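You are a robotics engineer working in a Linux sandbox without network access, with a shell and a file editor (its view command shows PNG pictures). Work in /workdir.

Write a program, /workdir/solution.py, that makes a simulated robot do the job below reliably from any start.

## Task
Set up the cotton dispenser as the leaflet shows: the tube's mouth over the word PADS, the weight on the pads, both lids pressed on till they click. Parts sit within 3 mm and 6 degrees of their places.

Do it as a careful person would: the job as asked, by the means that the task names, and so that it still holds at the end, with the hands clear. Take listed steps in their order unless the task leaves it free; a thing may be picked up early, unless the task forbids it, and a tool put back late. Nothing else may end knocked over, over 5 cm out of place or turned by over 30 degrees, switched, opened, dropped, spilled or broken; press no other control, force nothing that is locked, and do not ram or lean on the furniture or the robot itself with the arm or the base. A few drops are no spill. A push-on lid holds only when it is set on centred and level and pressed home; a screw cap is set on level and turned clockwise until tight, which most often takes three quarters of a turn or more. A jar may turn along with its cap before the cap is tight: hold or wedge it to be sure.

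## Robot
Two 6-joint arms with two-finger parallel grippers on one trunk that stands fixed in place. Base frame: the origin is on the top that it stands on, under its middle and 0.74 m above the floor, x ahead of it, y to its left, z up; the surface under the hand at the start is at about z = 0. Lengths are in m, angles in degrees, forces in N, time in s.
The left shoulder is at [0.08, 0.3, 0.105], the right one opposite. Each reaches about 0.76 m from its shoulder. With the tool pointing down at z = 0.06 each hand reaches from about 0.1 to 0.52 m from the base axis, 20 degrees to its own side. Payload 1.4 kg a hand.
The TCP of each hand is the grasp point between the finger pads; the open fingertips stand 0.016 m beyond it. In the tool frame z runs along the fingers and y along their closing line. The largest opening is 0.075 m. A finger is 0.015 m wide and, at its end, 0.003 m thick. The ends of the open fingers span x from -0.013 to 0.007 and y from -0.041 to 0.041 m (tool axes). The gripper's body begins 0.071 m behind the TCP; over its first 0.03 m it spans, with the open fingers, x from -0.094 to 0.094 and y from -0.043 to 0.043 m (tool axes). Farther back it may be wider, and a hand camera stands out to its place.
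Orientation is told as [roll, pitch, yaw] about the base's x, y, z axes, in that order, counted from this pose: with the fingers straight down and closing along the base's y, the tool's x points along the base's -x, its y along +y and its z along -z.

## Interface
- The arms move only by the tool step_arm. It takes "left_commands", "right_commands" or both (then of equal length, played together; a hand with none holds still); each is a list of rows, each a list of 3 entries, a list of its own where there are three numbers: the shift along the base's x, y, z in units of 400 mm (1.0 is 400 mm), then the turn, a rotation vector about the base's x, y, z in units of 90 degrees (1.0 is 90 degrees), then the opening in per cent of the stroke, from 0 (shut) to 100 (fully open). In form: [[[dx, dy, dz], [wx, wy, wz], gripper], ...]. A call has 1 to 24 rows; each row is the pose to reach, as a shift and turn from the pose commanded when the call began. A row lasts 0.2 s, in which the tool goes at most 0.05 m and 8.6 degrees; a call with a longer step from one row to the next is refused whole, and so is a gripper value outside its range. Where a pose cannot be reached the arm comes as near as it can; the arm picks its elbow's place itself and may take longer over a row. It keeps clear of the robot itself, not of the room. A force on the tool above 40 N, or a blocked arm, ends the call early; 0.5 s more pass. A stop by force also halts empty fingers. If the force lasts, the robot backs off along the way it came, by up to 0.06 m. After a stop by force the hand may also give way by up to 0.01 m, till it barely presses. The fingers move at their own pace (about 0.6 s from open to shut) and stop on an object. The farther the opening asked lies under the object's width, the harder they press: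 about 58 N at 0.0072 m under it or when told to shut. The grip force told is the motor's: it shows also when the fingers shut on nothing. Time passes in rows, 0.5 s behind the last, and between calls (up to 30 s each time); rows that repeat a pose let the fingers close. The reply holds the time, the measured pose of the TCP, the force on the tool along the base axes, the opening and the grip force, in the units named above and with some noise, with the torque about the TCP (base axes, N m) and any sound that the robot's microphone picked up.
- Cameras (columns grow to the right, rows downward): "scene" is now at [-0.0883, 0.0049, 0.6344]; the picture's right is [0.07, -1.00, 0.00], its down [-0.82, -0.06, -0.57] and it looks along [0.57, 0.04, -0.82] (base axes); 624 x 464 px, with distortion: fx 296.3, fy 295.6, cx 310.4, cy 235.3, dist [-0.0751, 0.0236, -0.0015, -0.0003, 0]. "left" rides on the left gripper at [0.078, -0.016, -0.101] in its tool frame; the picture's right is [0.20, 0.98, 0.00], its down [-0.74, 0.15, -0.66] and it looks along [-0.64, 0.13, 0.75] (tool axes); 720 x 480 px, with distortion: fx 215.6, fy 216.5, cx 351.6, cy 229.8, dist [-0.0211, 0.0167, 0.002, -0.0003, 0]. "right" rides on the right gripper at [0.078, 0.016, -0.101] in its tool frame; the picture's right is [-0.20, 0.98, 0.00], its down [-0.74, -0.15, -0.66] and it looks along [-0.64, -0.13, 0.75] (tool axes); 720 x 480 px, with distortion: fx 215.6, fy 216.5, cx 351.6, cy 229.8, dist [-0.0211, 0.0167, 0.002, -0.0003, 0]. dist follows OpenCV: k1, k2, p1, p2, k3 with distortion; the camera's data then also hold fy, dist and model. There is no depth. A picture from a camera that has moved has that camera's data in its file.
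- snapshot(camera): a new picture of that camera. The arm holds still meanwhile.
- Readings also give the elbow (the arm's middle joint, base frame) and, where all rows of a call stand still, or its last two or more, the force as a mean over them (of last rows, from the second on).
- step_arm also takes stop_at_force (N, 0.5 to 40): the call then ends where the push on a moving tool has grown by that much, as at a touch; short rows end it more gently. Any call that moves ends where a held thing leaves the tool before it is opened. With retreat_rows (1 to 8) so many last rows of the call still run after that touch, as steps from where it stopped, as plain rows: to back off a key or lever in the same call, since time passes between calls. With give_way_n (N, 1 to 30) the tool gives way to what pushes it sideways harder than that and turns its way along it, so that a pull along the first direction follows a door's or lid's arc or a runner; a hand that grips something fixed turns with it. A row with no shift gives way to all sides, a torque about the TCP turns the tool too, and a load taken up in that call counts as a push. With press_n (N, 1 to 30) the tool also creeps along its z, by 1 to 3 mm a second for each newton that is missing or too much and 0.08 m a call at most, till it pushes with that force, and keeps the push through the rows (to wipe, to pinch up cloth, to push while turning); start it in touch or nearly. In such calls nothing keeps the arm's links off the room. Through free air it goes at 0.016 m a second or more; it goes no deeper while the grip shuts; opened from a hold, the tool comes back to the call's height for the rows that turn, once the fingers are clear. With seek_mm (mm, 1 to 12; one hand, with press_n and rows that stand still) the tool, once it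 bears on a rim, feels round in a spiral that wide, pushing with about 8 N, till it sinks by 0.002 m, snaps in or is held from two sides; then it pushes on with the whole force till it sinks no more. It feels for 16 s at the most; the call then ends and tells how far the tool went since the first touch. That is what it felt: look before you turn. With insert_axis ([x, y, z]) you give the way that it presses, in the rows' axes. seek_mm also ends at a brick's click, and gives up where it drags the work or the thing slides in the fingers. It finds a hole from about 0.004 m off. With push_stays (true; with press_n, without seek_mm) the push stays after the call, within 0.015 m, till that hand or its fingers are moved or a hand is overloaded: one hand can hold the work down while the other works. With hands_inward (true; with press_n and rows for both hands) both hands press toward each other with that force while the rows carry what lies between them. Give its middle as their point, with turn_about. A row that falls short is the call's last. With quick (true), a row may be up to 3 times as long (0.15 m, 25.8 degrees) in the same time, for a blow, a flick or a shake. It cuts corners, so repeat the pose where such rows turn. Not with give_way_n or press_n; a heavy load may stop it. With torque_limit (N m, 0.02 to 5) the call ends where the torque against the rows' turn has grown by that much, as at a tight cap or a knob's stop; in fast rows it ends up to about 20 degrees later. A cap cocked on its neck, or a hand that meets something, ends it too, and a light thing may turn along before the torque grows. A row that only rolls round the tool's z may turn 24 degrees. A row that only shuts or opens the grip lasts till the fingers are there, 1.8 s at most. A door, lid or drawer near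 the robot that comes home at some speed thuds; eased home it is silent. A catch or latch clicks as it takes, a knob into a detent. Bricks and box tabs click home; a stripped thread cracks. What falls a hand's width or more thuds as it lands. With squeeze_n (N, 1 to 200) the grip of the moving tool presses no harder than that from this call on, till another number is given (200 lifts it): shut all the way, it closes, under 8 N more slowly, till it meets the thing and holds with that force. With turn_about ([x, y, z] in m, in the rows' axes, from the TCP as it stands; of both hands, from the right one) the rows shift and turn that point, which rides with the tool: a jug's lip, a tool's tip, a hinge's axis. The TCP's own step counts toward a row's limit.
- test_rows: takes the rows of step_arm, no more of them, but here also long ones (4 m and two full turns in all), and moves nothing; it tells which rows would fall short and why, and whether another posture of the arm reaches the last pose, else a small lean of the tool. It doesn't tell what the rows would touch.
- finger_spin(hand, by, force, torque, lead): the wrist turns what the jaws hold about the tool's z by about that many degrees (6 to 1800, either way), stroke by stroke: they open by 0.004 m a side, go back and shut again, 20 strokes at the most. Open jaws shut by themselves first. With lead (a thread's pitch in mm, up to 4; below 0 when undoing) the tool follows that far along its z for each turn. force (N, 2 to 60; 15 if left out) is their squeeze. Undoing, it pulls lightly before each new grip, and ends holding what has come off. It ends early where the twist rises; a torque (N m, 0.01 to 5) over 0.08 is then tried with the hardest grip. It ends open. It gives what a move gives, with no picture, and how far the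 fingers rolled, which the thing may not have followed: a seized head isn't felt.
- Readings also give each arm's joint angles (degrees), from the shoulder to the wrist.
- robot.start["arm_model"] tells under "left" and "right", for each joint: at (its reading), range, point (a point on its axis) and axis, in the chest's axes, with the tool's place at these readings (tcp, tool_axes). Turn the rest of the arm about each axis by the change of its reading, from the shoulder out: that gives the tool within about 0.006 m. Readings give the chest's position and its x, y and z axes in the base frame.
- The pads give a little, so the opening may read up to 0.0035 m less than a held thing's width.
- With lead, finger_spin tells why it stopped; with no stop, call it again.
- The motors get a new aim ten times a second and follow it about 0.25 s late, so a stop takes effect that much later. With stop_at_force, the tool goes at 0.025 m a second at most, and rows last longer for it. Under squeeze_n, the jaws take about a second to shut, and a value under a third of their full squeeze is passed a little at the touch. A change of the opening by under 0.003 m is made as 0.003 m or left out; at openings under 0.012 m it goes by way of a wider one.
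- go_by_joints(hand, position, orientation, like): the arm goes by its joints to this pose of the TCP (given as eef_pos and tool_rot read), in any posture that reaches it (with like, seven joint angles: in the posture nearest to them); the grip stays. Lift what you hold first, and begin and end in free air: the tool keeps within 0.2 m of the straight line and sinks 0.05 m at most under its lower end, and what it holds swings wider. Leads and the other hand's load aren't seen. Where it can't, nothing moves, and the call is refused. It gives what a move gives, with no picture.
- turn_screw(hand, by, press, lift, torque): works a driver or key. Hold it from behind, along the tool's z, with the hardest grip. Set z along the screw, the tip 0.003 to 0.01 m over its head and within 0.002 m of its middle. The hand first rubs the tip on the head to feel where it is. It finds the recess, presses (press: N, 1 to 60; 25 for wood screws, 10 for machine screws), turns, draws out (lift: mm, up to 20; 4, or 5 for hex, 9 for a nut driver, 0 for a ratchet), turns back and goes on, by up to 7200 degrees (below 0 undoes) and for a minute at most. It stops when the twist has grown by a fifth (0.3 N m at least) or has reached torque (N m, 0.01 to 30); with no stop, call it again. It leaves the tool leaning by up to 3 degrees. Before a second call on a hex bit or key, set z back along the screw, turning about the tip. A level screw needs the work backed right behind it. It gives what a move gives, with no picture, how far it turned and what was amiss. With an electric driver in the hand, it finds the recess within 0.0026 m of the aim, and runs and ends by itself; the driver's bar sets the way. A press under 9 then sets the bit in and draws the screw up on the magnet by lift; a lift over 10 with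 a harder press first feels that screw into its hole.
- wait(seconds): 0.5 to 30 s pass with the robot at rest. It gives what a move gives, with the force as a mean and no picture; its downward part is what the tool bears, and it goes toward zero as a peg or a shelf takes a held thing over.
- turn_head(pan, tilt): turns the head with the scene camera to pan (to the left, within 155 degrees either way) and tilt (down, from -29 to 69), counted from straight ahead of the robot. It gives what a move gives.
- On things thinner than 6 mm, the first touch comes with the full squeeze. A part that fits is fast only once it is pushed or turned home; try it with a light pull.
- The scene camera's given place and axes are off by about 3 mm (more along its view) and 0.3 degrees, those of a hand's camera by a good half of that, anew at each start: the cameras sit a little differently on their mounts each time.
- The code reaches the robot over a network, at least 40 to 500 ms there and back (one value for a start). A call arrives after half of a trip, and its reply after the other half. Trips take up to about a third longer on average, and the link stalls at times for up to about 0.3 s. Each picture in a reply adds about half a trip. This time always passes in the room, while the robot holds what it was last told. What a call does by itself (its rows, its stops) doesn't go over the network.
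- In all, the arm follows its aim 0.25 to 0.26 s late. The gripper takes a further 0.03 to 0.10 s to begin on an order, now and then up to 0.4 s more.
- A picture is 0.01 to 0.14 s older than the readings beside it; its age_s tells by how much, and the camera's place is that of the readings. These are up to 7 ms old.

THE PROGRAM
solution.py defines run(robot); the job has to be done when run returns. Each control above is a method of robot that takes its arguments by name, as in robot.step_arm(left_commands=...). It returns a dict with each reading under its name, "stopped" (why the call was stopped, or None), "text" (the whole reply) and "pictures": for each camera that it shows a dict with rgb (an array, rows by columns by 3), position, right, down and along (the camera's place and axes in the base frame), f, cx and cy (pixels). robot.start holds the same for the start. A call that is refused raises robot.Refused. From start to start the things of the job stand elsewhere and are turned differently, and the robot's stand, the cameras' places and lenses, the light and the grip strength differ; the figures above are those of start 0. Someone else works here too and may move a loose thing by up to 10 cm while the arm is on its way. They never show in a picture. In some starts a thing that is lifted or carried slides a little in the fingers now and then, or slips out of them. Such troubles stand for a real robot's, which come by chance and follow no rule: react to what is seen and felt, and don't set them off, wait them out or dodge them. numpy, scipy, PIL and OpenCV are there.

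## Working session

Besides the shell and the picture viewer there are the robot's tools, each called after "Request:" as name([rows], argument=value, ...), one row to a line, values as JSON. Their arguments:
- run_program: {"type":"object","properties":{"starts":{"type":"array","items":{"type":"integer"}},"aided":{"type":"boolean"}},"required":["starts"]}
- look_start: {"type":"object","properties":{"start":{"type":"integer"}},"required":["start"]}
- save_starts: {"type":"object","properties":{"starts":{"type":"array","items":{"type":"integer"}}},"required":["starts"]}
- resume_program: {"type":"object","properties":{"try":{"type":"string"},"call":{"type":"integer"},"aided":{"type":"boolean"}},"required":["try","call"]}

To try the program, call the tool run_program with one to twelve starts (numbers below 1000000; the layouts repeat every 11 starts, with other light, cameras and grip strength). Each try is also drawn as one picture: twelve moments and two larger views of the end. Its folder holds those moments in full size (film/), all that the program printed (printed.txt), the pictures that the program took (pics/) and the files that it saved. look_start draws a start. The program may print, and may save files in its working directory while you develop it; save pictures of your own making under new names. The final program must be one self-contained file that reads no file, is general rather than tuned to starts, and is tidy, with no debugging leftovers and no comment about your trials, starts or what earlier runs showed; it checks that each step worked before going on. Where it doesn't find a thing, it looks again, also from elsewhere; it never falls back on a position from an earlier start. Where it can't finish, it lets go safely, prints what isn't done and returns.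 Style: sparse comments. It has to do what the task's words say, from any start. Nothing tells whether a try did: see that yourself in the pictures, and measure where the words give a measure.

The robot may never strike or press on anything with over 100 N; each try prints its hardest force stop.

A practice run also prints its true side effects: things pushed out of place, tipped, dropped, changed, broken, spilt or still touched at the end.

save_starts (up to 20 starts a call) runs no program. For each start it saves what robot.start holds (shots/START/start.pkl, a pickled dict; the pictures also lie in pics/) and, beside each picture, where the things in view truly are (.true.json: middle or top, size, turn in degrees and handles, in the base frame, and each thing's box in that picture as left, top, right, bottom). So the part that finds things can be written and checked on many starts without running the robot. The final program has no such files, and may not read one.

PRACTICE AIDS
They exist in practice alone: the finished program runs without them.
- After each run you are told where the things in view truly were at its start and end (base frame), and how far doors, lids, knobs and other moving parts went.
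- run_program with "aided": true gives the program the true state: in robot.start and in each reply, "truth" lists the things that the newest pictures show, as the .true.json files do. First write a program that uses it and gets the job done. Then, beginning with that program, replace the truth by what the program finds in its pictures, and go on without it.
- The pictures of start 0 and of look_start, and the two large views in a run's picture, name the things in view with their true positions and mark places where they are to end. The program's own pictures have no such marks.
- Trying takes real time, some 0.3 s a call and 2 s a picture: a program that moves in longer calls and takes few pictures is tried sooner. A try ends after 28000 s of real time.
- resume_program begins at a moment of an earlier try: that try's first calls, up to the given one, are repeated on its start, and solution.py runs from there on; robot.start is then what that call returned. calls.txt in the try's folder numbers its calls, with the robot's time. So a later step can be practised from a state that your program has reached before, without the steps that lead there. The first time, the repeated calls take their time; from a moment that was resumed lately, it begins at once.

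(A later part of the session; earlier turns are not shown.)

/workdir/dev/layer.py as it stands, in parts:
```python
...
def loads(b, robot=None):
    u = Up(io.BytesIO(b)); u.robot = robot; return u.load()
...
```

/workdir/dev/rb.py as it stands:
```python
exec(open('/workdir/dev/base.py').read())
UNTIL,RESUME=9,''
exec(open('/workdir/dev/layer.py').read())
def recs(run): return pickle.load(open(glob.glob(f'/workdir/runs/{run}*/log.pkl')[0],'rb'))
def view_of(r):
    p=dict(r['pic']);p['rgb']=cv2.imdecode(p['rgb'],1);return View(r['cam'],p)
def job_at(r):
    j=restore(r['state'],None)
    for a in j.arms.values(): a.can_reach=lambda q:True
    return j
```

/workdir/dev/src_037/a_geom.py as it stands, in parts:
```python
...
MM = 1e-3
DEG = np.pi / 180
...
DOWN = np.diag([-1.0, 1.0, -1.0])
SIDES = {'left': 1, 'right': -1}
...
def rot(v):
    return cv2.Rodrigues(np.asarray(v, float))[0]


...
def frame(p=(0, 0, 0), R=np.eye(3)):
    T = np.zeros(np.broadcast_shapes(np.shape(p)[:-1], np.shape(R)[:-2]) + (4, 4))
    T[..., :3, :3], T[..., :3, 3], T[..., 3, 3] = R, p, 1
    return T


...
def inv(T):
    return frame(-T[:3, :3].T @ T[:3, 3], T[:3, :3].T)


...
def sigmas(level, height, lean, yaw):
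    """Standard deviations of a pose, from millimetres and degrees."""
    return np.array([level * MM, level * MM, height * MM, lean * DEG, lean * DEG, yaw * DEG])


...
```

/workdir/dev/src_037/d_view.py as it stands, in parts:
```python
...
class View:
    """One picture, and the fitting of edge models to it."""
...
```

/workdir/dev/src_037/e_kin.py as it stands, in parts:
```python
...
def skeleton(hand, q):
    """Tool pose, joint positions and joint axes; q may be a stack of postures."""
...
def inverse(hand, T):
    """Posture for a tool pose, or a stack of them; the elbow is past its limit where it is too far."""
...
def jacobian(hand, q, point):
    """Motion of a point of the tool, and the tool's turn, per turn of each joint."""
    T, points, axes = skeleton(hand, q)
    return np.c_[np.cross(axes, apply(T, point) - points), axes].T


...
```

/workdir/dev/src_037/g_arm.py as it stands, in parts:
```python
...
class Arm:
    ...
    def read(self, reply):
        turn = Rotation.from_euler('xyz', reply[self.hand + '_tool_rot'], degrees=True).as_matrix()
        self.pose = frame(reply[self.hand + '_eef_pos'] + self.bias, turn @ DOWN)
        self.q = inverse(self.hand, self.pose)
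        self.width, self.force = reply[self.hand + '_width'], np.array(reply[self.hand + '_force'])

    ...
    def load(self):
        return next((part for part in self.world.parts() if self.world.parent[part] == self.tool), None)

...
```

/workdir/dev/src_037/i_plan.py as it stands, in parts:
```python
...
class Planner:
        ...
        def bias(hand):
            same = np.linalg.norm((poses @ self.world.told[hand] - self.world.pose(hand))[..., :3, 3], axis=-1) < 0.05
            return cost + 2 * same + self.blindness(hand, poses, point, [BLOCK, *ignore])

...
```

```bash
cd /workdir; cat > dev/u2.py <<'E'
exec(open('/workdir/dev/base.py').read())
run=sys.argv[1];a,b=map(int,sys.argv[2:4])
calls=[l.split() for l in open(f'/workdir/runs/{run}/calls.txt')]
files=sorted(glob.glob(f'/workdir/runs/{run}/pics/*.json'));files=[f for f in files if 'true' not in f and '/000_' not in f]
st=pickle.load(open('/workdir/shots/0/start.pkl','rb'));mount={}
for h in SIDES:
    T=frame(st[h+'_eef_pos'],Rotation.from_euler('xyz',st[h+'_tool_rot'],degrees=True).as_matrix()@DOWN);mount[h]=inv(T)@View(h,st['pictures'][h]).told
k=0;line=''
for c in calls:
    n=int(c[0])
    if c[3]=='snapshot':
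        f=files[k];k+=1;p=json.load(open(f));cam=f.split('_')[-1][:-5]
        if a<=n<=b:
            s=''
            if cam!='scene':
                T=frame(p['position'],Rotation.from_matrix(np.c_[p['right'],p['down'],p['along']]).as_matrix())@inv(mount[cam]);s=f'{(T[:3,3]*1000).round()} q {(inverse(cam,T)/DEG).round()}'
            print(line,'|',n,c[1],f.split('/')[-1][:-5],s)
        line=''
    else: line+=c[3][0]
E
python dev/u2.py 037_start113 190 400; awk '/== insert tube/{f=1} f{print} /true in block/{f=0}' runs/038_start111/out.txt | cut -c1-190
```

```text
sss | 191 363.9 221_left [340. 281. 157.] q [ -4.  -0.   7. -19.   0.  -0.]
ss | 194 367.9 224_left [340. 282. 188.] q [ -4.   1.  -2. -12.   0.  -0.]
sts | 198 372.8 228_left [335. 287. 184.] q [ -3.   1.  -1. -11.  -5. -25.]
sssssss | 206 386.6 237_scene 
ststs | 212 406.2 243_right [ 363. -143.  132.] q [ 13.   4.  13. -29.  45.  81.]
s | 214 409.2 246_right [ 365. -140.   94.] q [ 13.   6.  21. -39.  46.  81.]
sssstss | 222 424.2 254_right [338. 216. 136.] q [ 57.  47. -44. -43.  25.  30.]
sss | 226 430.2 258_right [345. 217. 138.] q [ 56.  47. -44. -45.  27.  30.]
sssssss | 234 443.6 267_right [343. 217. 142.] q [ 56.  47. -45. -44.  26.  30.]
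ssss | 239 451.6 272_right [343. 218. 125.] q [ 56.  47. -41. -47.  26.  31.]
sssssssss | 249 468.6 283_right [342. 215. 131.] q [ 56.  47. -43. -45.  26.  31.]
ssssssssssssts | 264 493.7 299_right [344. 219. 129.] q [ 56.  48. -46. -43.  26.  30.]
ssssssssssstss | 279 522.6 315_right [194. 211. 119.] q [ 76.  25.  -3. -69.  -3.  -2.]
sssssts | 287 538.2 324_scene 
stss | 292 548.5 329_right [194. 208. 148.] q [ 77.  19.   1. -74.  -5.  -2.]
s | 294 551.5 331_right [195. 211. 107.] q [ 77.  22.   7. -82.  -5.  -2.]
sssstss | 302 566.1 339_right [344. 214. 137.] q [ 55.  41. -31. -56.  28.  29.]
ssss | 307 574.3 345_right [344. 214. 127.] q [ 55.  41. -28. -58.  28.  30.]
ss | 310 578.4 348_right [344. 214. 132.] q [ 55.  40. -29. -58.  28.  30.]
ss | 313 583.0 351_right [343. 214. 111.] q [ 55.  40. -24. -63.  28.  30.]
ss | 316 587.2 354_right [345. 216. 159.] q [ 55.  41. -36. -53.  28.  30.]
 | 317 587.6 355_scene 
sts | 321 599.4 359_right [ 222. -144.  115.] q [ 63. -42.  54. -52. -33. -31.]
s | 323 602.2 361_right [ 226. -137.   86.] q [ 63. -41.  61. -62. -33. -31.]
ssssstss | 332 619.2 371_right [345. 210. 202.] q [ 61.  37. -40. -50.   1.   5.]
ssssssss | 341 634.7 380_right [338. 214. 184.] q [ 61.  36. -33. -55.   2.   5.]
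sss | 345 640.6 384_right [340. 212. 195.] q [ 61.  35. -34. -54.   1.   5.]
s | 347 642.9 386_right [341. 213. 195.] q [ 61.  35. -34. -54.   1.   5.]
sss | 351 648.8 390_right [340. 212. 191.] q [ 61.  35. -34. -54.   2.   5.]
ssss | 356 658.5 396_right [343. 215. 136.] q [ 61.  35. -20. -68.   1.   5.]
sssss | 362 668.3 402_right [340. 215. 136.] q [ 61.  35. -20. -67.   3.   6.]
ssss | 367 676.1 407_right [340. 215. 136.] q [ 61.  35. -20. -67.   4.   7.]
ss | 370 680.2 410_right [343. 216. 179.] q [ 61.  36. -31. -57.   4.   7.]
 | 371 680.6 411_scene 
stsssts | 379 692.7 419_scene 
ts | 382 698.8 422_left [261.  26.  67.] q [-52.  11.  15. -41. -10. -29.]
s | 384 701.4 424_left [257.  21.  37.] q [-53.  13.  20. -48. -10. -28.]
sssstss | 392 717.5 432_left [339. 212. 148.] q [-18.  -1.   9. -24.   6.  19.]
ss | 395 721.8 435_left [342. 216. 140.] q [-18.  -1.  11. -26.   7.  20.]
s | 397 724.0 437_left [342. 214. 140.] q [-18.  -1.  11. -26.   7.  20.]
[67 152] == insert tube real 190s
[69 156]    follow left to [-21.  13.  -7. -20.  -4. -14.] miss [ 0.47  0.18  0.58  0.04 -0.15 -0.12] mm [-1.1  3.1 -3.7] F [-2.   1.6 -2.9]
[70 156]     obs left block True q0.86 s3 n202 d [-1.4 -0.1  0.6 -0.2  0.2 -0.2] err [ 4.4 -0.4  0. ] 0.5
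[70 156]     obs left tube True q0.55 s3 n140 q0.52 s2 n139 d [-1.1 -0.5  0.9  0.2  0.5 -0.2] err [ 3.7 -0.3  0.3] -0.1
[71 158]    follow left to [-21.  13.  -5. -22.  -4. -14.] miss [ 0.01  0.44 -0.28  0.4   0.22 -0.03] mm [-0.   0.8 -1.3] F [ 3.3 -0.4  0.9]
[72 160]    stroke [ 0  0  0 -1 -1  0] by [ 0.    0.    0.   -0.39 -0.25  0.  ] miss [ 0.02  0.08 -0.05 -0.13  0.12  0.01]
[73 162]    stroke [ 0  0  0 -1 -1  0] by [ 0.    0.    0.    0.16 -0.15  0.  ] miss [ 0.02 -0.09  0.12  0.29  0.29  0.05]
[74 164]    stroke [ 0  0  0 -1 -1  0] by [ 0.    0.    0.   -0.38 -0.3   0.  ] miss [-0.09 -0.   -0.04 -0.26  0.12  0.03]
[75 165]    stroke [ 0  0  0 -1  0  0] by [0.   0.   0.   0.29 0.   0.  ] miss [-0.05  0.11 -0.12  0.14 -0.01 -0.08]
[75 165]   trim [ 1.83 -1.95 -4.21 -0.65 -1.14 -0.03] -> [ 0.35  0.13 -4.13 -0.39 -0.94  0.1 ]
[76 165]     obs left block True q0.85 s1 n204 d [ 0.   0.1 -0.1 -0.1  0.1 -0. ] err [ 4.4 -0.4  0. ] 0.5
[76 165]     obs left tube True q0.55 s1 n140 q0.41 s0 n140 d [ 0.1 -0.  -0.  -0.  -0.1  0.1] err [ 3.9 -0.4  1.1] -0.4
[77 168]    stroke [0 0 0 0 0 1] by [ 0.    0.    0.    0.    0.   -0.48] miss [ 0.1   0.04 -0.08  0.03  0.03  0.01]
[78 170]    stroke [ 0  0  0  0 -1  1] by [ 0.    0.    0.    0.   -0.12  0.17] miss [ 0.07  0.03 -0.03  0.03  0.01  0.15]
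[78 170]   trim [ 0.47  0.39 -4.16 -0.36 -0.75 -0.11] -> [-0.02 -0.3  -4.34 -0.32 -0.8  -0.1 ]
[79 170]     obs left block True q0.84 s5 n205 d [ 0.4  0.3  0.1 -0.1  0.   0. ] err [ 4.4 -0.4  0. ] 0.5
[79 170]     obs left tube True q0.55 s0 n140 q0.42 s0 n138 d [ 0. -0. -0. -0. -0.  0.] err [ 4.  -0.1  1.3] -0.3
[79 170]   trim [ 0.34  0.07 -4.35 -0.36 -0.74 -0.15] -> [ 0.34  0.07 -4.35 -0.36 -0.74 -0.15]
[80 172] !! width 0.0529 0.0526 26.4
[80 172]    bow 1.65 push 0 moved [-0.01  2.14 -0.07 -0.14  0.22  0.03] F [ 2.9 -1.4 -1.5]
[80 172]   lower rest [-0.67  1.26 -3.52  0.98  1.85  0.24]
[81 174]    bow 1.15 push 0 moved [-0.01  0.75  0.   -0.14  0.05 -0.03] F [ 0.3 -0.6 -0.5]
[81 174]   lower rest [-0.81  1.64  1.72  1.24  2.4   0.23]
[82 174]     obs left block True q0.79 s4 n203 d [ 0.   0.8 -0.4 -0.   0.1  0. ] err [ 4.4 -0.4  0. ] 0.5
[82 174]     obs left tube True q0.48 s1 n137 q0.58 s3 n136 d [-0.  -0.2 -0.1  0.1  0.   3.2] err [3.1 0.1 0.7] -0.1
[83 175]    grip (0.062,) width 62.5 0.0
[84 178]    follow left to [-21.  17. -16. -13.  -4. -14.] miss [ 0.02 -0.29  0.26 -0.07 -0.05 -0.12] mm [-0.8  0.4  0.5] F [-1.1  0.1 -1.2]
[85 178]     obs left block True q0.74 s2 n203 d [-1.2  0.2 -0.1 -0.   0.2  0. ] err [ 4.4 -0.4  0. ] 0.5
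[85 178]     obs left tube True q0.60 s2 n160 d [-0.5  0.4  1.1  0.1 -0.3  0.2] err [ 3.7 -0.4  0.8] 0.0
[85 178] == true in block [-61.8  -1.   59. ] yaw 4.0 est in home [-61.68  -0.8   14.88   0.24   0.15   3.49]
```

```bash
cd /workdir; python - <<'E'
import cv2,numpy as np
d='runs/037_start113/pics/'
im=[cv2.imread(d+n+'.png') for n in ('267_right','272_right','283_right','299_right')]
im=[cv2.resize(i[100:400,150:600],None,fx=1.6,fy=1.6) for i in im]
cv2.imwrite('v/a.png',np.vstack([np.hstack(im[:2]),np.hstack(im[2:])]))
E
sed -n '222,279p;370,380p' runs/037_start113/calls.txt | awk '{printf "%s:%.1f%s ",$1,$2-t,substr($4,1,2); t=$2}'; awk '/== insert jar/{f=1} f{print} /true in block/{f=0}' runs/038_start113/out.txt | cut -c1-190
```

```text
222:424.2sn 223:2.2st 224:1.8st 225:1.9st 226:0.1sn 227:2.2st 228:1.9st 229:1.8st 230:1.8st 231:1.9st 232:1.8st 233:1.9st 234:0.1sn 235:2.3st 236:1.8st 237:1.9st 238:1.8st 239:0.2sn 240:2.0st 241:1.9st 242:1.8st 243:1.9st 244:1.8st 245:1.9st 246:1.8st 247:1.8st 248:2.0st 249:0.1sn 250:2.1st 251:1.8st 252:1.9st 253:1.8st 254:2.0st 255:1.8st 256:1.9st 257:1.8st 258:1.9st 259:1.8st 260:1.8st 261:2.1st 262:0.2te 263:2.1st 264:0.1sn 265:2.1st 266:1.9st 267:1.8st 268:1.9st 269:1.8st 270:1.9st 271:1.8st 272:1.9st 273:1.2st 274:1.2st 275:3.3st 276:0.2te 277:5.5st 278:2.2st 279:0.2sn 370:157.6sn 371:0.4sn 372:1.8st 373:0.2te 374:5.3st 375:1.2st 376:1.3st 377:0.3te 378:1.9st 379:0.1sn 380:0.9te [168 327] == insert jar real 391s
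[171 334]    follow right to [ 57.  45. -41. -47.  25.  31.] miss [-0.    0.21  0.71 -0.98 -0.53  0.38] mm [ 2.6  0.8 -4.9] F [ 0.9  1.1 -1.4]
[172 334]     obs right block True q0.57 s5 n60 d [ 1.8  1.4  2.6  0.4 -0.2  0.2] err [ 0.2  2.7 -0. ] -0.2
[172 334]     obs right jar True q0.54 s1 n92 q0.55 s0 n91 d [-0.3 -0.4  0.3  0.2 -0.  -0.3] err [ 1.   2.2 -0. ] -0.5
[173 336]    stroke [ 0  0  0 -1 -1 -1] by [ 0.    0.    0.   -0.22  0.17  0.23] miss [-0.14  0.04 -0.08  0.72 -0.14  0.36]
[174 338]    stroke [ 0  0  0 -1 -1 -1] by [ 0.    0.    0.   -0.68  0.51 -0.37] miss [-0.11  0.02 -1.68  1.09  0.06  0.22]
[175 340]    stroke [ 0  0  0 -1 -1 -1] by [ 0.    0.    0.    0.22  0.19 -0.24] miss [-0.02  0.11 -1.2   0.79 -0.01 -0.07]
[176 342]    stroke [ 0  0  0 -1 -1  0] by [0.   0.   0.   0.14 0.02 0.  ] miss [ 0.02 -0.07 -1.02  0.59 -0.36 -0.05]
[177 343]    stroke [ 0  0 -1  0 -1 -1] by [0.   0.   0.34 0.   0.34 0.16] miss [-0.07  0.21 -2.12  0.53  0.06  0.08]
[178 345]    stroke [ 0  0 -1  0 -1  0] by [0.   0.   1.58 0.   0.11 0.  ] miss [-0.02  0.07 -1.73  0.39  0.14  0.04]
[179 347]    stroke [ 0  0 -1  0 -1  0] by [ 0.    0.    1.17  0.   -0.08  0.  ] miss [ 0.01 -0.06 -1.08  0.1   0.06 -0.06]
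[180 349]    stroke [ 0  0 -1  0 -1  0] by [ 0.    0.    0.92  0.   -0.1   0.  ] miss [ 0.05 -0.15 -0.47  0.01 -0.26 -0.03]
[180 349]   trim [ 0.34  1.12 -7.98  0.81 -0.14  0.28] -> [ -1.27  -1.03 -34.     1.4   -1.01  -0.1 ]
[181 349]     obs right block True q0.51 s3 n49 d [ 1.1 -0.1 -0.3  0.1 -0.   0. ] err [ 0.2  2.7 -0. ] -0.2
[181 349]     obs right jar True q0.47 s0 n91 q0.48 s0 n91 d [-0.1 -0.1  0.1  0.1 -0.   0.1] err [ 0.5  1.7 -0.6] 0.1
[182 352]    follow right to [ 56.  45. -41. -48.  25.  31.] miss [ 0.02  0.02 -0.86 -0.44  0.16  0.17] mm [1.6 3.5 6.7] F [-0.9 -2.3 -1. ]
[183 354]    stroke [ 0  0  0 -1 -1  0] by [ 0.    0.    0.    1.05 -0.16  0.  ] miss [-0.06 -0.11  0.29  0.33 -0.01 -0.  ]
[184 355]    stroke [ 0  0  0 -1 -1  0] by [ 0.    0.    0.   -0.58  0.18  0.  ] miss [-0.04  0.06 -0.19  0.51  0.14  0.04]
[185 357]    stroke [ 0  0  0 -1 -1 -1] by [ 0.    0.    0.   -0.39 -0.08 -0.17] miss [ 0.   -0.1   0.15 -0.57 -0.25 -0.01]
[186 359]    stroke [ 0  0  0 -1 -1  0] by [0.   0.   0.   0.46 0.24 0.  ] miss [ 0.01  0.01 -0.07  0.48  0.03  0.03]
[187 361]    stroke [ 0  0  0 -1 -1  0] by [ 0.    0.    0.   -0.43 -0.04  0.  ] miss [ 0.01  0.12 -0.22  0.13 -0.11  0.07]
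[187 361]   trim [ -2.13  -4.35 -12.24  -0.15   0.06  -0.27] -> [ -0.54  -0.04 -10.44   0.51  -0.35  -0.12]
[188 361]     obs right block True q0.49 s1 n61 d [ 0.6 -0.1  0.3  0.1 -0.   0. ] err [ 0.2  2.6 -0. ] -0.2
[188 361]     obs right jar True q0.51 s0 n91 q0.53 s0 n91 d [-0.  -0.1  0.1 -0.1  0.   0. ] err [0.7 2.3 0. ] -0.1
[189 363]    follow right to [ 56.  45. -40. -48.  25.  31.] miss [-0.05  0.22 -0.73 -0.2   0.05  0.02] mm [1.9 2.1 3.2] F [-0.6 -0.2 -0.2]
[190 365]    stroke [ 0  0  0 -1 -1  0] by [0.   0.   0.   0.62 0.09 0.  ] miss [-0.01 -0.1   0.2   0.03  0.01  0.06]
[191 367]    stroke [ 0  0  0 -1  0 -1] by [ 0.    0.    0.   -0.2   0.   -0.13] miss [-0.02 -0.01 -0.01 -0.48 -0.04 -0.02]
[192 369]    stroke [ 0  0  0 -1 -1  0] by [0.   0.   0.   0.49 0.09 0.  ] miss [-0.    0.19 -0.05  0.01  0.04  0.06]
[192 369]   trim [-1.95 -2.3  -8.6   0.11 -0.11 -0.  ] -> [-0.08 -0.1  -6.05  0.38 -0.48 -0.06]
[193 369]     obs right block True q0.53 s1 n59 d [ 0.3 -0.2  0.1  0.  -0.  -0.1] err [ 0.2  2.6 -0. ] -0.2
[193 369]     obs right jar True q0.53 s0 n91 q0.54 s0 n91 d [-0.  -0.1  0.1  0.   0.  -0. ] err [ 1.1  1.9 -0.2] -0.2
[193 369]   trim [ 0.66 -0.05 -5.77  0.31 -0.66 -0.05] -> [ 0.66 -0.05 -5.77  0.31 -0.66 -0.05]
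[194 371]    bow 1.15 push 0 moved [ 0.1   1.84  0.19 -0.53 -0.16  0.03] F [ 0.7  0.3 -2.6]
[194 371]   lower rest [-0.7   0.07 -7.98 -1.12  1.03  0.05]
[194 371]   lower rest [-0.69  0.09  1.52 -1.12  1.03  0.05]
[195 371]     obs right block True q0.56 s4 n70 d [-0.5  0.   0.6  0.1 -0.1  0.1] err [ 0.2  2.6 -0. ] -0.2
[195 371]     obs right jar True q0.40 s0 n47 q0.42 s0 n47 d [-0. -0.  0. -0.  0.  0.] err [-0.   2.6  0.2] -0.2
[196 373]    grip (0.056,) width 56.5 0.0
[197 376]    follow right to [ 56.  54. -62. -32.  26.  31.] miss [-0.16  1.74 -2.55  1.96  0.12  0.12] mm [ 0.9 -1.1 -5.5] F [-5.5 -7.  -4.2]
[198 376]     obs right block True q0.45 s3 n46 d [ 1.7  0.7  1.1  0.1 -0.2  0. ] err [ 0.2  2.7 -0. ] -0.2
[198 376]     obs right jar True q0.47 s0 n94 d [-0.  -0.1 -0.   0.2  0.1  0.3] err [ 0.   2.1 -0.1] -0.0
[198 376] == true in block [ 6.  -0.2 44. ] yaw 0.0 est in home [ 6.48 -0.44 13.94  0.05  0.18 90.2 ]
```

View /workdir/v/a.png

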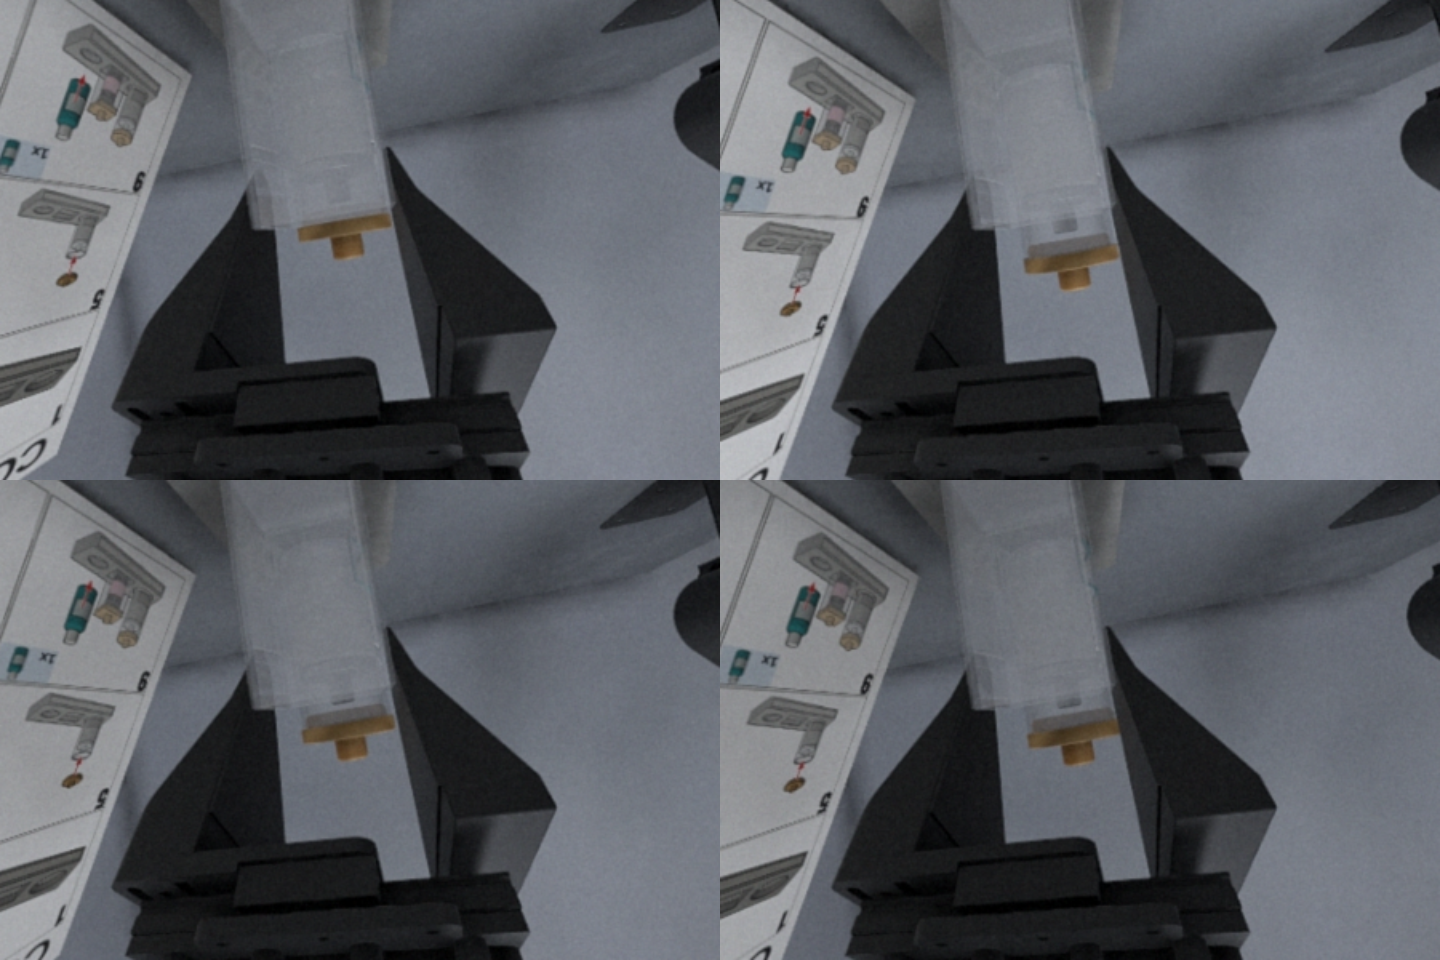

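```bash
cd /workdir; cat > dev/u3.py <<'E'
exec(open('/workdir/dev/rb.py').read())
for d in sorted(glob.glob('/workdir/runs/0%s*'%sys.argv[1])):
    if not glob.glob(d+'/log.pkl'): continue
    R=pickle.load(open(d+'/log.pkl','rb'))
    for h in SIDES:
        cmd=None;A=[];y=[];bias=[]
        for r in R:
            if r['kind']=='pic':
                a=loads(r['state'])[h];cmd=a['command'];b=a['bias'];bias.append(b);drag=a['drag']
            elif r['kind']=='step_arm' and h+'_commands' in r['kw'] and cmd is not None:
                P=np.array([frame(cmd[:3,3]+np.array(s)*.4,rot(np.array(w)*90*DEG)@cmd[:3,:3]) for s,w,_ in r['kw'][h+'_commands']])
                cmd=P[-1];rep=r['rep']
                if rep['stopped'] or 'out of reach' in rep['text']: break
                if len(P)<7: continue
                Q=inverse(h,P);way=Q[-2]-Q[-1];way=np.sign(way)*(abs(way)>.1*DEG)*(abs(Q[-2]-Q[0])>2.5*DEG)
                q=inverse(h,frame(rep[h+'_eef_pos']+b,Rotation.from_euler('xyz',rep[h+'_tool_rot'],degrees=True).as_matrix()@DOWN))
                Ji=np.linalg.inv(jacobian(h,q,np.zeros(3)))
                T,joints,_=skeleton(h,q*[0,1,1,1,1,1]);load=abs(np.dot([2.0,2.3,1.1],np.r_[joints[2:4,0],T[0,3]]-joints[1,0]))
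                fr=np.array([0.45,0.15+load,1.25,1.2,1.05,0.9])
                for j in np.flatnonzero(way):
                    A.append(np.r_[Ji[j]*sigmas(1,1,1,1)/DEG,-np.eye(6)[j]*way[j]*fr[j]]);y.append((q-Q[-2])[j]/DEG)
        if len(A)<60: continue
        A=np.array(A);y=np.array(y);x=np.linalg.lstsq(A,y,rcond=None)[0];x0=np.linalg.lstsq(A[:,6:],y,rcond=None)[0]
        print(d[14:],h[0],len(y),'off',x[:6].round(1),'fr',x[6:].round(1),'rms %.2f %.2f'%((y-A[:,6:]@x0).std(),(y-A@x).std()),'bias',(np.median(bias,0)/MM).round(1))
E
python dev/u3.py '3[58]'
```

```text
035_start73 l 113 off [-0.6 -1.6  0.1 -0.1  0.  -0.3] fr [2.5 0.9 0.7 1.  0.5 0.7] rms 0.57 0.52 bias [-0.2  0.2  0.4]
035_start73 r 92 off [-0.3  0.  -3.7 -0.4  0.7  0.2] fr [0.9 1.1 1.  1.2 0.7 1. ] rms 0.65 0.58 bias [ 0.9  0.1 -0.2]
035_start84 l 92 off [-0.7 -0.  -0.2 -0.1  0.1  0. ] fr [0.7 1.  0.8 1.1 0.9 0.9] rms 0.32 0.31 bias [-0.   0.3  0.1]
035_start86 l 174 off [-0.5  0.4 -0.9  0.1  0.3  0.2] fr [1.4 0.9 0.9 1.  0.9 1. ] rms 0.53 0.52 bias [ 0.1 -0.1  0. ]
035_start86 r 145 off [-0.7 -0.4 -0.8 -0.3  0.2 -0.2] fr [1.  1.  1.  1.1 0.6 1. ] rms 0.54 0.49 bias [0.  0.6 0.5]
035_start89 l 128 off [-0.5  1.2 -1.1  0.2  0.3  0.1] fr [0.7 0.8 0.9 1.1 0.9 0.7] rms 0.45 0.41 bias [-0.1  0.6 -0. ]
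035_start89 r 84 off [-1.1 -0.3 -2.9 -0.3  0.5 -0.1] fr [1.2 0.9 0.9 1.1 0.7 1. ] rms 0.43 0.38 bias [0.3 0.2 0.1]
035_start90 l 120 off [-1.2  0.5 -1.5  0.3  0.5  0. ] fr [1.5 0.9 1.  1.1 0.7 1. ] rms 0.58 0.56 bias [-0.1 -0.5  0.3]
035_start90 r 108 off [-0.1  0.5 -1.8 -0.3  0.3  0.1] fr [1.4 1.2 1.  0.9 0.8 1.3] rms 0.78 0.72 bias [0.4 0.  0.1]
035_start91 l 134 off [-0.9  0.4 -1.7  0.   0.4  0.1] fr [1.4 1.  0.9 1.  0.9 0.8] rms 0.38 0.36 bias [-0.1  0.3  0. ]
035_start91 r 105 off [-1.   0.2 -2.2 -0.2  0.4  0. ] fr [0.8 1.  0.9 0.9 0.6 1.2] rms 0.54 0.52 bias [-0.1  0.1  0.3]
035_start92 l 142 off [-0.4  1.1 -2.1  0.2  0.4  0.2] fr [1.  0.8 0.9 1.1 0.7 0.8] rms 0.45 0.43 bias [-0.1  0.4 -0.2]
035_start92 r 181 off [-1.4 -0.4 -2.6 -0.6  0.5 -0.2] fr [1.5 1.  0.9 1.2 0.5 1. ] rms 0.65 0.58 bias [-0.3  0.7  0.5]
035_start93 l 141 off [-0.9  0.3 -1.6  0.3  0.4  0. ] fr [1.8 1.2 0.9 1.2 0.6 0.7] rms 0.39 0.37 bias [-0.   0.1 -0.2]
035_start93 r 93 off [-1.3  0.3 -1.7 -0.4  0.3  0.1] fr [1.1 1.  0.7 0.9 0.8 0.8] rms 0.62 0.57 bias [-0.5  0.2  0.5]
035_start94 l 123 off [-0.3  0.4 -1.6  0.1  0.4  0.3] fr [1.1 0.9 0.8 0.9 0.8 1.1] rms 0.49 0.46 bias [-0.  -0.1  0.2]
035_start94 r 118 off [-0.3  0.7 -2.8 -0.1  0.5  0.1] fr [1.3 1.  0.7 1.  0.9 0.8] rms 0.43 0.38 bias [0.6 0.5 0.1]
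035_start95 l 188 off [-0.5 -0.1 -1.6 -0.   0.3 -0.1] fr [1.7 1.  0.9 1.1 0.7 0.8] rms 0.51 0.48 bias [ 0.1  0.2 -0. ]
035_start95 r 90 off [-0.9 -0.7 -3.1 -0.7  0.5  0.1] fr [0.9 1.1 0.9 1.2 0.6 1. ] rms 0.70 0.58 bias [-0.3  0.1  0.2]
035_start96 l 136 off [-1.1  0.7 -1.4  0.4  0.4  0.2] fr [1.2 1.  0.9 1.  0.7 0.8] rms 0.46 0.44 bias [ 0.1  0.3 -0.4]
035_start96 r 113 off [-0.6  0.8 -1.8 -0.3  0.4  0.2] fr [0.8 1.2 1.  1.  1.1 0.9] rms 0.64 0.56 bias [0.3 0.  0.2]
035_start97 l 157 off [-0.8  1.  -1.6  0.3  0.4  0.1] fr [1.3 1.  0.9 1.  0.8 1.2] rms 0.50 0.49 bias [ 0.2 -0.1  0.1]
035_start97 r 81 off [-1.   0.4 -1.9 -0.3  0.3 -0.1] fr [1.5 0.9 0.9 1.1 0.6 0.9] rms 0.48 0.43 bias [0.5 0.5 0.2]
038_start111 l 150 off [-0.6  0.9 -1.1  0.   0.3  0.2] fr [1.2 0.8 0.8 1.2 0.7 0.8] rms 0.51 0.48 bias [-0.1  0.3  0.1]
038_start111 r 102 off [-1.2  0.  -2.8 -0.1  0.5 -0.3] fr [1.4 0.9 1.  1.1 0.6 1.1] rms 0.65 0.53 bias [0.  0.  0.2]
038_start113 l 138 off [-1.1  0.3 -1.2  0.1  0.3  0. ] fr [1.3 0.8 0.9 1.  1.1 0.9] rms 0.51 0.50 bias [ 0.3 -0.  -0.2]
038_start113 r 96 off [-0.8  0.6 -0.6 -0.2  0.4  0. ] fr [0.7 1.  0.9 0.9 0.7 1.1] rms 0.98 0.76 bias [0.3 0.9 0.6]
```

```bash
cd /workdir; cat > dev/u4.py <<'E'
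exec(open('/workdir/dev/rb.py').read())
R=recs(sys.argv[1]);h=sys.argv[2];lo,hi=map(int,sys.argv[3:5]);cmd=None
for r in R:
    if r['kind']=='pic':
        a=loads(r['state'])[h];cmd=a['command'];b=a['bias']
        if lo<=r['n']<=hi: print(r['n'],'drag',(a['drag']/DEG).round(1).tolist(),'bias',b/MM)
    elif r['kind']=='step_arm' and h+'_commands' in r['kw'] and cmd is not None:
        P=np.array([frame(cmd[:3,3]+np.array(s)*.4,rot(np.array(w)*90*DEG)@cmd[:3,:3]) for s,w,_ in r['kw'][h+'_commands']])
        cmd=P[-1];rep=r['rep'];Q=inverse(h,P)/DEG
        q=inverse(h,frame(rep[h+'_eef_pos']+b,Rotation.from_euler('xyz',rep[h+'_tool_rot'],degrees=True).as_matrix()@DOWN))/DEG
        if lo<=r['n']<=hi: print(r['n'],len(P),'first',(Q[0]-q).round(1)[1:4],'led',(Q[-2]-q).round(1)[1:4],'rest',(Q[-1]-q).round(1),'q',q.round(1)[1:4],'told',rep[h+'_joint angles'][1:5],rep[h+'_force'])
E
python dev/u4.py 038_start113 right 155 215
```

```text
158 24 first [-38.3 -17.  -17.6] led [-1.4  0.4  0.2] rest [0.2 0.7 1.2 1.3 1.3 1.6] q [  0.7  11.3 -31.3] told [0.5, 0.0, 101.5, 58.6] [0.3, -0.5, 2.0]
159 5 first [-0.6  0.2  1.2] led [0.8 0.8 1.9] rest [-0.4 -0.4 -0.4  0.6  0.3  1. ] q [  4.7  13.6 -29.9] told [4.7, 0.0, 103.6, 60.2] [-1.2, 0.1, -0.8]
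160 drag [[-0.4, -0.1, -0.2, -0.2, 0.0, 0.3], [-0.1, -0.2, -0.2, 0.3, 0.1, 0.4]] bias [0.34 0.71 0.48]
161 9 first [ 0.  -5.8  7.2] led [ 0.9  1.6 -1.4] rest [ 0.1 -0.3  0.4 -0.  -0.1  0.1] q [  5.7  20.9 -39.2] told [5.7, 0.0, 111.0, 50.9] [1.4, -0.6, 1.0]
162 drag [[-0.4, -0.1, -0.2, -0.2, 0.0, 0.3], [-0.1, -0.2, 0.0, 0.3, 0.1, 0.4]] bias [0.08 1.58 1.01]
163 6 first [-0.1 -3.1  0.2] led [-0.1  0.4  0.2] rest [-0.4 -0.1 -1.   0.2 -0.   0.6] q [  5.6  22.2 -39.2] told [5.7, 0.0, 112.3, 50.9] [-0.2, -0.2, -1.7]
164 6 first [-0.2 -0.1  2.1] led [-0.2 -0.1 -1.6] rest [-0.2 -0.2 -0.1 -0.1  0.   0.5] q [  5.6  22.1 -40.2] told [5.7, 0.0, 112.3, 49.8] [-1.3, 0.2, -2.1]
165 6 first [ 0.8 -0.3  0. ] led [ 1.3 -0.3  0. ] rest [-0.3 -0.2 -0.3  0.   0.1  0.5] q [  6.   22.2 -40.3] told [6.1, 0.0, 112.3, 49.8] [-0.4, 0.5, -0.8]
166 2 first [-0.2 -0.2 -0. ] led [-0.2 -0.2 -0. ] rest [-0.3 -0.2 -0.2 -0.   0.   0.4] q [  6.   22.1 -40.2] told [6.1, 0.0, 112.3, 49.8] [-0.4, -0.2, -0.6]
167 2 first [-0.2 -0.2 -0.1] led [-0.2 -0.2 -0.1] rest [-0.3 -0.2 -0.2 -0.1  0.   0.4] q [  6.   22.1 -40.2] told [6.1, 0.0, 112.3, 49.8] [0.9, 0.4, 0.6]
168 10 first [-0.4  7.8 -9.3] led [-1.8 -1.1  1.1] rest [-0.3 -0.7  0.  -0.4  0.   0.3] q [  4.9  12.3 -28.7] told [4.9, 0.0, 102.5, 61.5] [1.7, -0.9, -2.1]
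170 24 first [-39.1  49.5  21.4] led [ 0.1 -0.8 -0.3] rest [ 0.2  1.8 -2.5 -0.4 -0.6 -0.9] q [ 45.1 -40.2 -47.1] told [44.5, 0.0, 51.0, 42.2] [-8.5, -11.8, -4.9]
171 3 first [ 1.8 -2.1 -0.4] led [ 1.8 -2.1 -0.4] rest [-0.2 -0.4 -1.   0.9  0.5  0. ] q [ 45.1 -40.7 -47.1] told [44.5, 0.0, 50.6, 42.3] [0.9, 1.1, -1.4]
172 drag [[-0.5, -0.3, -0.4, -0.2, 0.2, 0.1], [-0.1, -0.3, -0.4, 0.1, 0.1, 0.6]] bias [-0.26  1.85  1.16]
173 6 first [-0.3 -0.3  1.4] led [-0.3 -0.3 -2.1] rest [-0.2 -0.3 -0.3 -0.7  0.3 -0. ] q [ 45.  -40.6 -46.8] told [44.5, 0.0, 50.6, 42.7] [-5.9, -7.6, -5.0]
174 6 first [-0.3  1.2  1.1] led [-0.3  1.2 -2.8] rest [-0.2 -0.3  1.2 -1.3  0.1  0.1] q [ 45.1 -42.2 -46.4] told [44.5, 0.0, 49.0, 43.0] [-7.3, -8.7, -5.5]
175 6 first [-0.4  0.8  1.4] led [-0.4  0.8 -3. ] rest [-0.3 -0.4  0.8 -1.2  0.2  0.3] q [ 45.2 -43.4 -45.4] told [44.5, 0.0, 48.0, 44.0] [-1.2, -1.2, -0.6]
176 6 first [-0.2  0.6  1.6] led [-0.2  0.6 -3.1] rest [-0.3 -0.2  0.6 -1.2  0.5  0.3] q [ 45.1 -44.4 -44.6] told [44.5, 0.0, 46.9, 44.7] [-5.3, -7.3, -3.7]
177 6 first [-0.5  3.7 -1.2] led [-0.5  0.4 -1.2] rest [-0.2 -0.5  1.7 -1.2  0.2  0.2] q [ 45.3 -46.2 -44.1] told [44.5, 0.0, 45.5, 45.0] [-7.0, -7.6, -5.4]
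178 6 first [-0.4  3.3 -1. ] led [-0.4  0.5 -1. ] rest [-0.3 -0.4  1.5 -1.   0.1  0.2] q [ 45.4 -46.4 -43.7] told [44.5, 0.0, 45.4, 45.4] [-5.6, -7.4, -4.1]
179 6 first [-0.2  2.7 -0.7] led [-0.2  0.3 -0.7] rest [-0.3 -0.2  1.1 -0.7  0.2  0.3] q [ 45.3 -46.3 -43.6] told [44.5, 0.0, 45.4, 45.5] [-1.0, -1.6, -0.3]
180 6 first [-0.1  2.1 -0.6] led [-0.1  0.1 -0.6] rest [-0.3 -0.1  0.7 -0.6  0.5  0.3] q [ 45.2 -45.8 -43.6] told [44.5, 0.0, 45.5, 45.8] [-4.0, -6.0, -4.1]
181 drag [[-0.5, -0.3, 1.2, -1.5, 0.4, -0.1], [-0.1, -0.3, -0.4, 0.1, 0.1, 0.6]] bias [-0.35  1.81  1.43]
182 8 first [-0.4 -3.1  1.2] led [-0.3  1.7 -2.3] rest [-0.3 -0.3  1.3 -0.3  0.1  0. ] q [ 45.2 -41.  -48.1] told [44.6, 0.0, 50.5, 41.1] [-0.9, -2.3, -1.0]
183 6 first [-0.2  0.3  1.7] led [-0.2  0.3 -2.9] rest [-0.2 -0.2  0.3 -1.   0.3  0.2] q [ 45.1 -40.8 -46.7] told [44.6, 0.0, 50.5, 42.7] [-4.2, -6.2, -2.9]
184 6 first [-0.3  0.8  1.6] led [-0.3  0.8 -3.2] rest [-0.2 -0.3  0.8 -1.2  0.1  0.2] q [ 45.2 -41.  -46.8] told [44.6, 0.0, 50.4, 42.5] [-5.6, -8.1, -3.7]
185 6 first [-0.2  0.4  2.6] led [-0.2  0.4 -2.2] rest [-0.3 -0.2  0.4 -0.2  0.5  0.2] q [ 45.1 -40.8 -47.7] told [44.6, 0.0, 50.4, 41.7] [0.4, 1.3, -0.5]
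186 6 first [-0.3  0.7  1.6] led [-0.3  0.7 -3. ] rest [-0.3 -0.3  0.7 -1.1  0.2  0.2] q [ 45.1 -40.9 -46.8] told [44.6, 0.0, 50.4, 42.5] [-0.9, -0.1, -0.3]
187 6 first [-0.4  0.8  1.9] led [-0.4  0.8 -2.8] rest [-0.3 -0.4  0.8 -0.8  0.4  0.1] q [ 45.2 -41.1 -47.1] told [44.6, 0.0, 50.4, 42.1] [-1.5, -2.1, -1.0]
188 drag [[-0.5, -0.3, 1.2, -1.5, 0.5, -0.1], [-0.1, -0.3, -0.0, 0.1, 0.1, 0.6]] bias [-0.54  1.97  1.35]
189 6 first [-0.4  1.2 -2. ] led [-0.5  2.  -2.5] rest [-0.3 -0.5  1.3 -0.5  0.3  0.2] q [ 45.2 -40.4 -48.3] told [44.6, 0.0, 51.0, 41.0] [-0.6, -0.2, -0.2]
190 6 first [-0.2  0.6  2. ] led [-0.2  0.6 -2.8] rest [-0.3 -0.2  0.6 -0.8  0.3  0.2] q [ 45.1 -40.2 -47.6] told [44.6, 0.0, 50.9, 41.8] [-2.3, -2.4, -1.4]
191 6 first [-0.3  0.8  2.6] led [-0.3  0.8 -2.2] rest [-0.3 -0.3  0.8 -0.2  0.4  0.3] q [ 45.1 -40.2 -48.3] told [44.6, 0.0, 51.0, 41.1] [2.7, 6.0, 1.7]
192 6 first [-0.5  0.8  2.1] led [-0.5  0.8 -2.5] rest [-0.3 -0.5  0.8 -0.6  0.3  0.2] q [ 45.3 -40.2 -47.8] told [44.6, 0.0, 51.3, 41.4] [-2.8, -4.5, -3.1]
193 drag [[-0.5, -0.3, 1.2, -1.3, 0.5, -0.1], [-0.1, -0.3, 0.3, 0.1, 0.1, 0.6]] bias [-0.31  1.85  1.19]
194 6 first [ 0.3  0.8 -0.2] led [ 1.1  0.8 -0.2] rest [-0.4 -1.6  0.8 -0.2  0.5  0.2] q [ 47.1 -40.  -48.4] told [46.6, 0.0, 51.2, 41.0] [0.7, 0.3, -2.6]
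195 drag [[-0.5, -0.3, 1.2, -1.3, 0.5, -0.1], [-0.1, -0.3, 0.3, 0.1, 0.1, 0.6]] bias [-0.44  1.65  0.98]
196 2 first [-1.5  0.5 -0. ] led [-1.5  0.5 -0. ] rest [-0.4 -1.5  0.5 -0.   0.5  0.2] q [ 46.9 -39.7 -48.6] told [46.5, 0.0, 51.2, 41.0] [3.0, 4.6, 0.0]
197 13 first [ -4.6  20.8 -14.2] led [ 0.5  1.9 -0.3] rest [-0.1 -1.7  2.7 -2.2  0.2  0.1] q [ 53.6 -61.6 -32.2] told [52.5, 0.0, 30.9, 56.5] [-5.5, -7.0, -4.2]
198 drag [[-0.5, -0.3, 1.5, -1.3, 0.5, -0.1], [-0.1, -0.7, 0.3, -0.3, 0.1, 0.6]] bias [-0.22  1.87  1.15]
199 drag [[-0.5, -0.3, 1.5, -1.3, 0.5, -0.1], [-0.1, -0.7, 0.3, -0.3, 0.1, 0.6]] bias [0.07 2.28 2.79]
200 2 first [-3.   6.1 -3.8] led [-3.   6.1 -3.8] rest [-0.1 -3.   6.1 -3.8  0.1  0.1] q [ 54.9 -65.  -30.6] told [52.4, 0.0, 30.4, 56.5] [-5.4, -6.7, -4.7]
202 20 first [  88.4 -110.1   17.1] led [-1.5  1.9 -1.5] rest [-1.  -1.5  1.3  0.1 -0.1  0.4] q [-38.1  49.2 -50.6] told [-38.8, 0.0, 140.0, 39.0] [0.3, 2.1, -0.5]
203 drag [[-0.5, -0.7, 1.5, -0.9, 0.4, -0.0], [-0.1, -0.7, 0.5, -0.3, 0.1, 0.6]] bias [0.07 2.28 2.79]
204 9 first [-1.4 -5.   5. ] led [ 0.1  1.7 -1.7] rest [-0.9 -0.1  1.  -0.2  0.4  0.7] q [-37.7  57.2 -58.7] told [-38.2, 0.0, 148.0, 30.8] [0.0, 0.4, 0.6]
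205 drag [[-0.5, -0.7, 1.5, -0.6, 0.3, 0.0], [-0.1, -0.3, 0.3, -0.3, 0.1, 0.6]] bias [0.56 1.04 1.74]
206 6 first [-1.2  1.2 -0.7] led [ 0.3  1.2 -0.7] rest [-0.4 -1.2  1.2 -0.7  0.4  0.5] q [-36.4  57.6 -59.1] told [-36.8, 0.0, 148.1, 30.8] [0.5, 2.8, 1.3]
207 2 first [-0.9  1.1 -0.7] led [-0.9  1.1 -0.7] rest [-0.3 -0.9  1.1 -0.7  0.4  0.5] q [-36.7  57.6 -59. ] told [-37.1, 0.0, 148.1, 30.8] [0.8, 1.9, 2.5]
208 2 first [-0.9  1.1 -0.7] led [-0.9  1.1 -0.7] rest [-0.3 -0.9  1.1 -0.7  0.4  0.5] q [-36.7  57.6 -59. ] told [-37.1, 0.0, 148.1, 30.8] [-0.1, 1.7, 2.4]
209 9 first [-0.6  8.6 -8.8] led [ 0. -1.  1.] rest [ 0.1 -0.4 -0.3 -0.3  0.1  0.1] q [-37.3  48.6 -48.6] told [-37.6, 0.0, 139.2, 41.1] [-2.6, -0.1, -3.9]
211 24 first [-81.  103.1 -11.8] led [-3.3  5.7 -1. ] rest [ 0.4 -0.   2.  -0.4 -0.7 -0.7] q [ 45.1 -56.3 -35.8] told [44.1, 0.0, 35.9, 53.0] [-5.4, -12.4, -7.2]
212 4 first [-0.6  3.2 -1.3] led [-0.6  3.2 -1.3] rest [-0.1 -2.8  4.1 -2.7  0.1  0.4] q [ 47.2 -59.4 -34.6] told [45.8, 0.0, 33.6, 53.8] [-0.3, -1.4, -1.7]
213 drag [[-0.5, -0.7, 1.5, -0.6, 0.3, 0.0], [-0.1, -0.8, 0.3, -0.7, 0.1, 0.6]] bias [0.89 0.7  1.25]
214 9 first [ 0.9 -7.2  4.2] led [-3.5  2.4 -2.6] rest [-0.1 -1.5  1.7 -1.4 -0.   0.4] q [ 42.7 -49.  -41.7] told [42.2, 0.0, 42.3, 47.6] [4.7, 8.6, 4.3]
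215 6 first [-0.8  0.9  1.4] led [-0.8  0.9 -2.2] rest [-0.  -0.8  0.9 -0.8  0.   0.2] q [ 42.8 -49.2 -41.6] told [42.2, 0.0, 42.1, 47.7] [-4.8, -7.3, -5.0]
```

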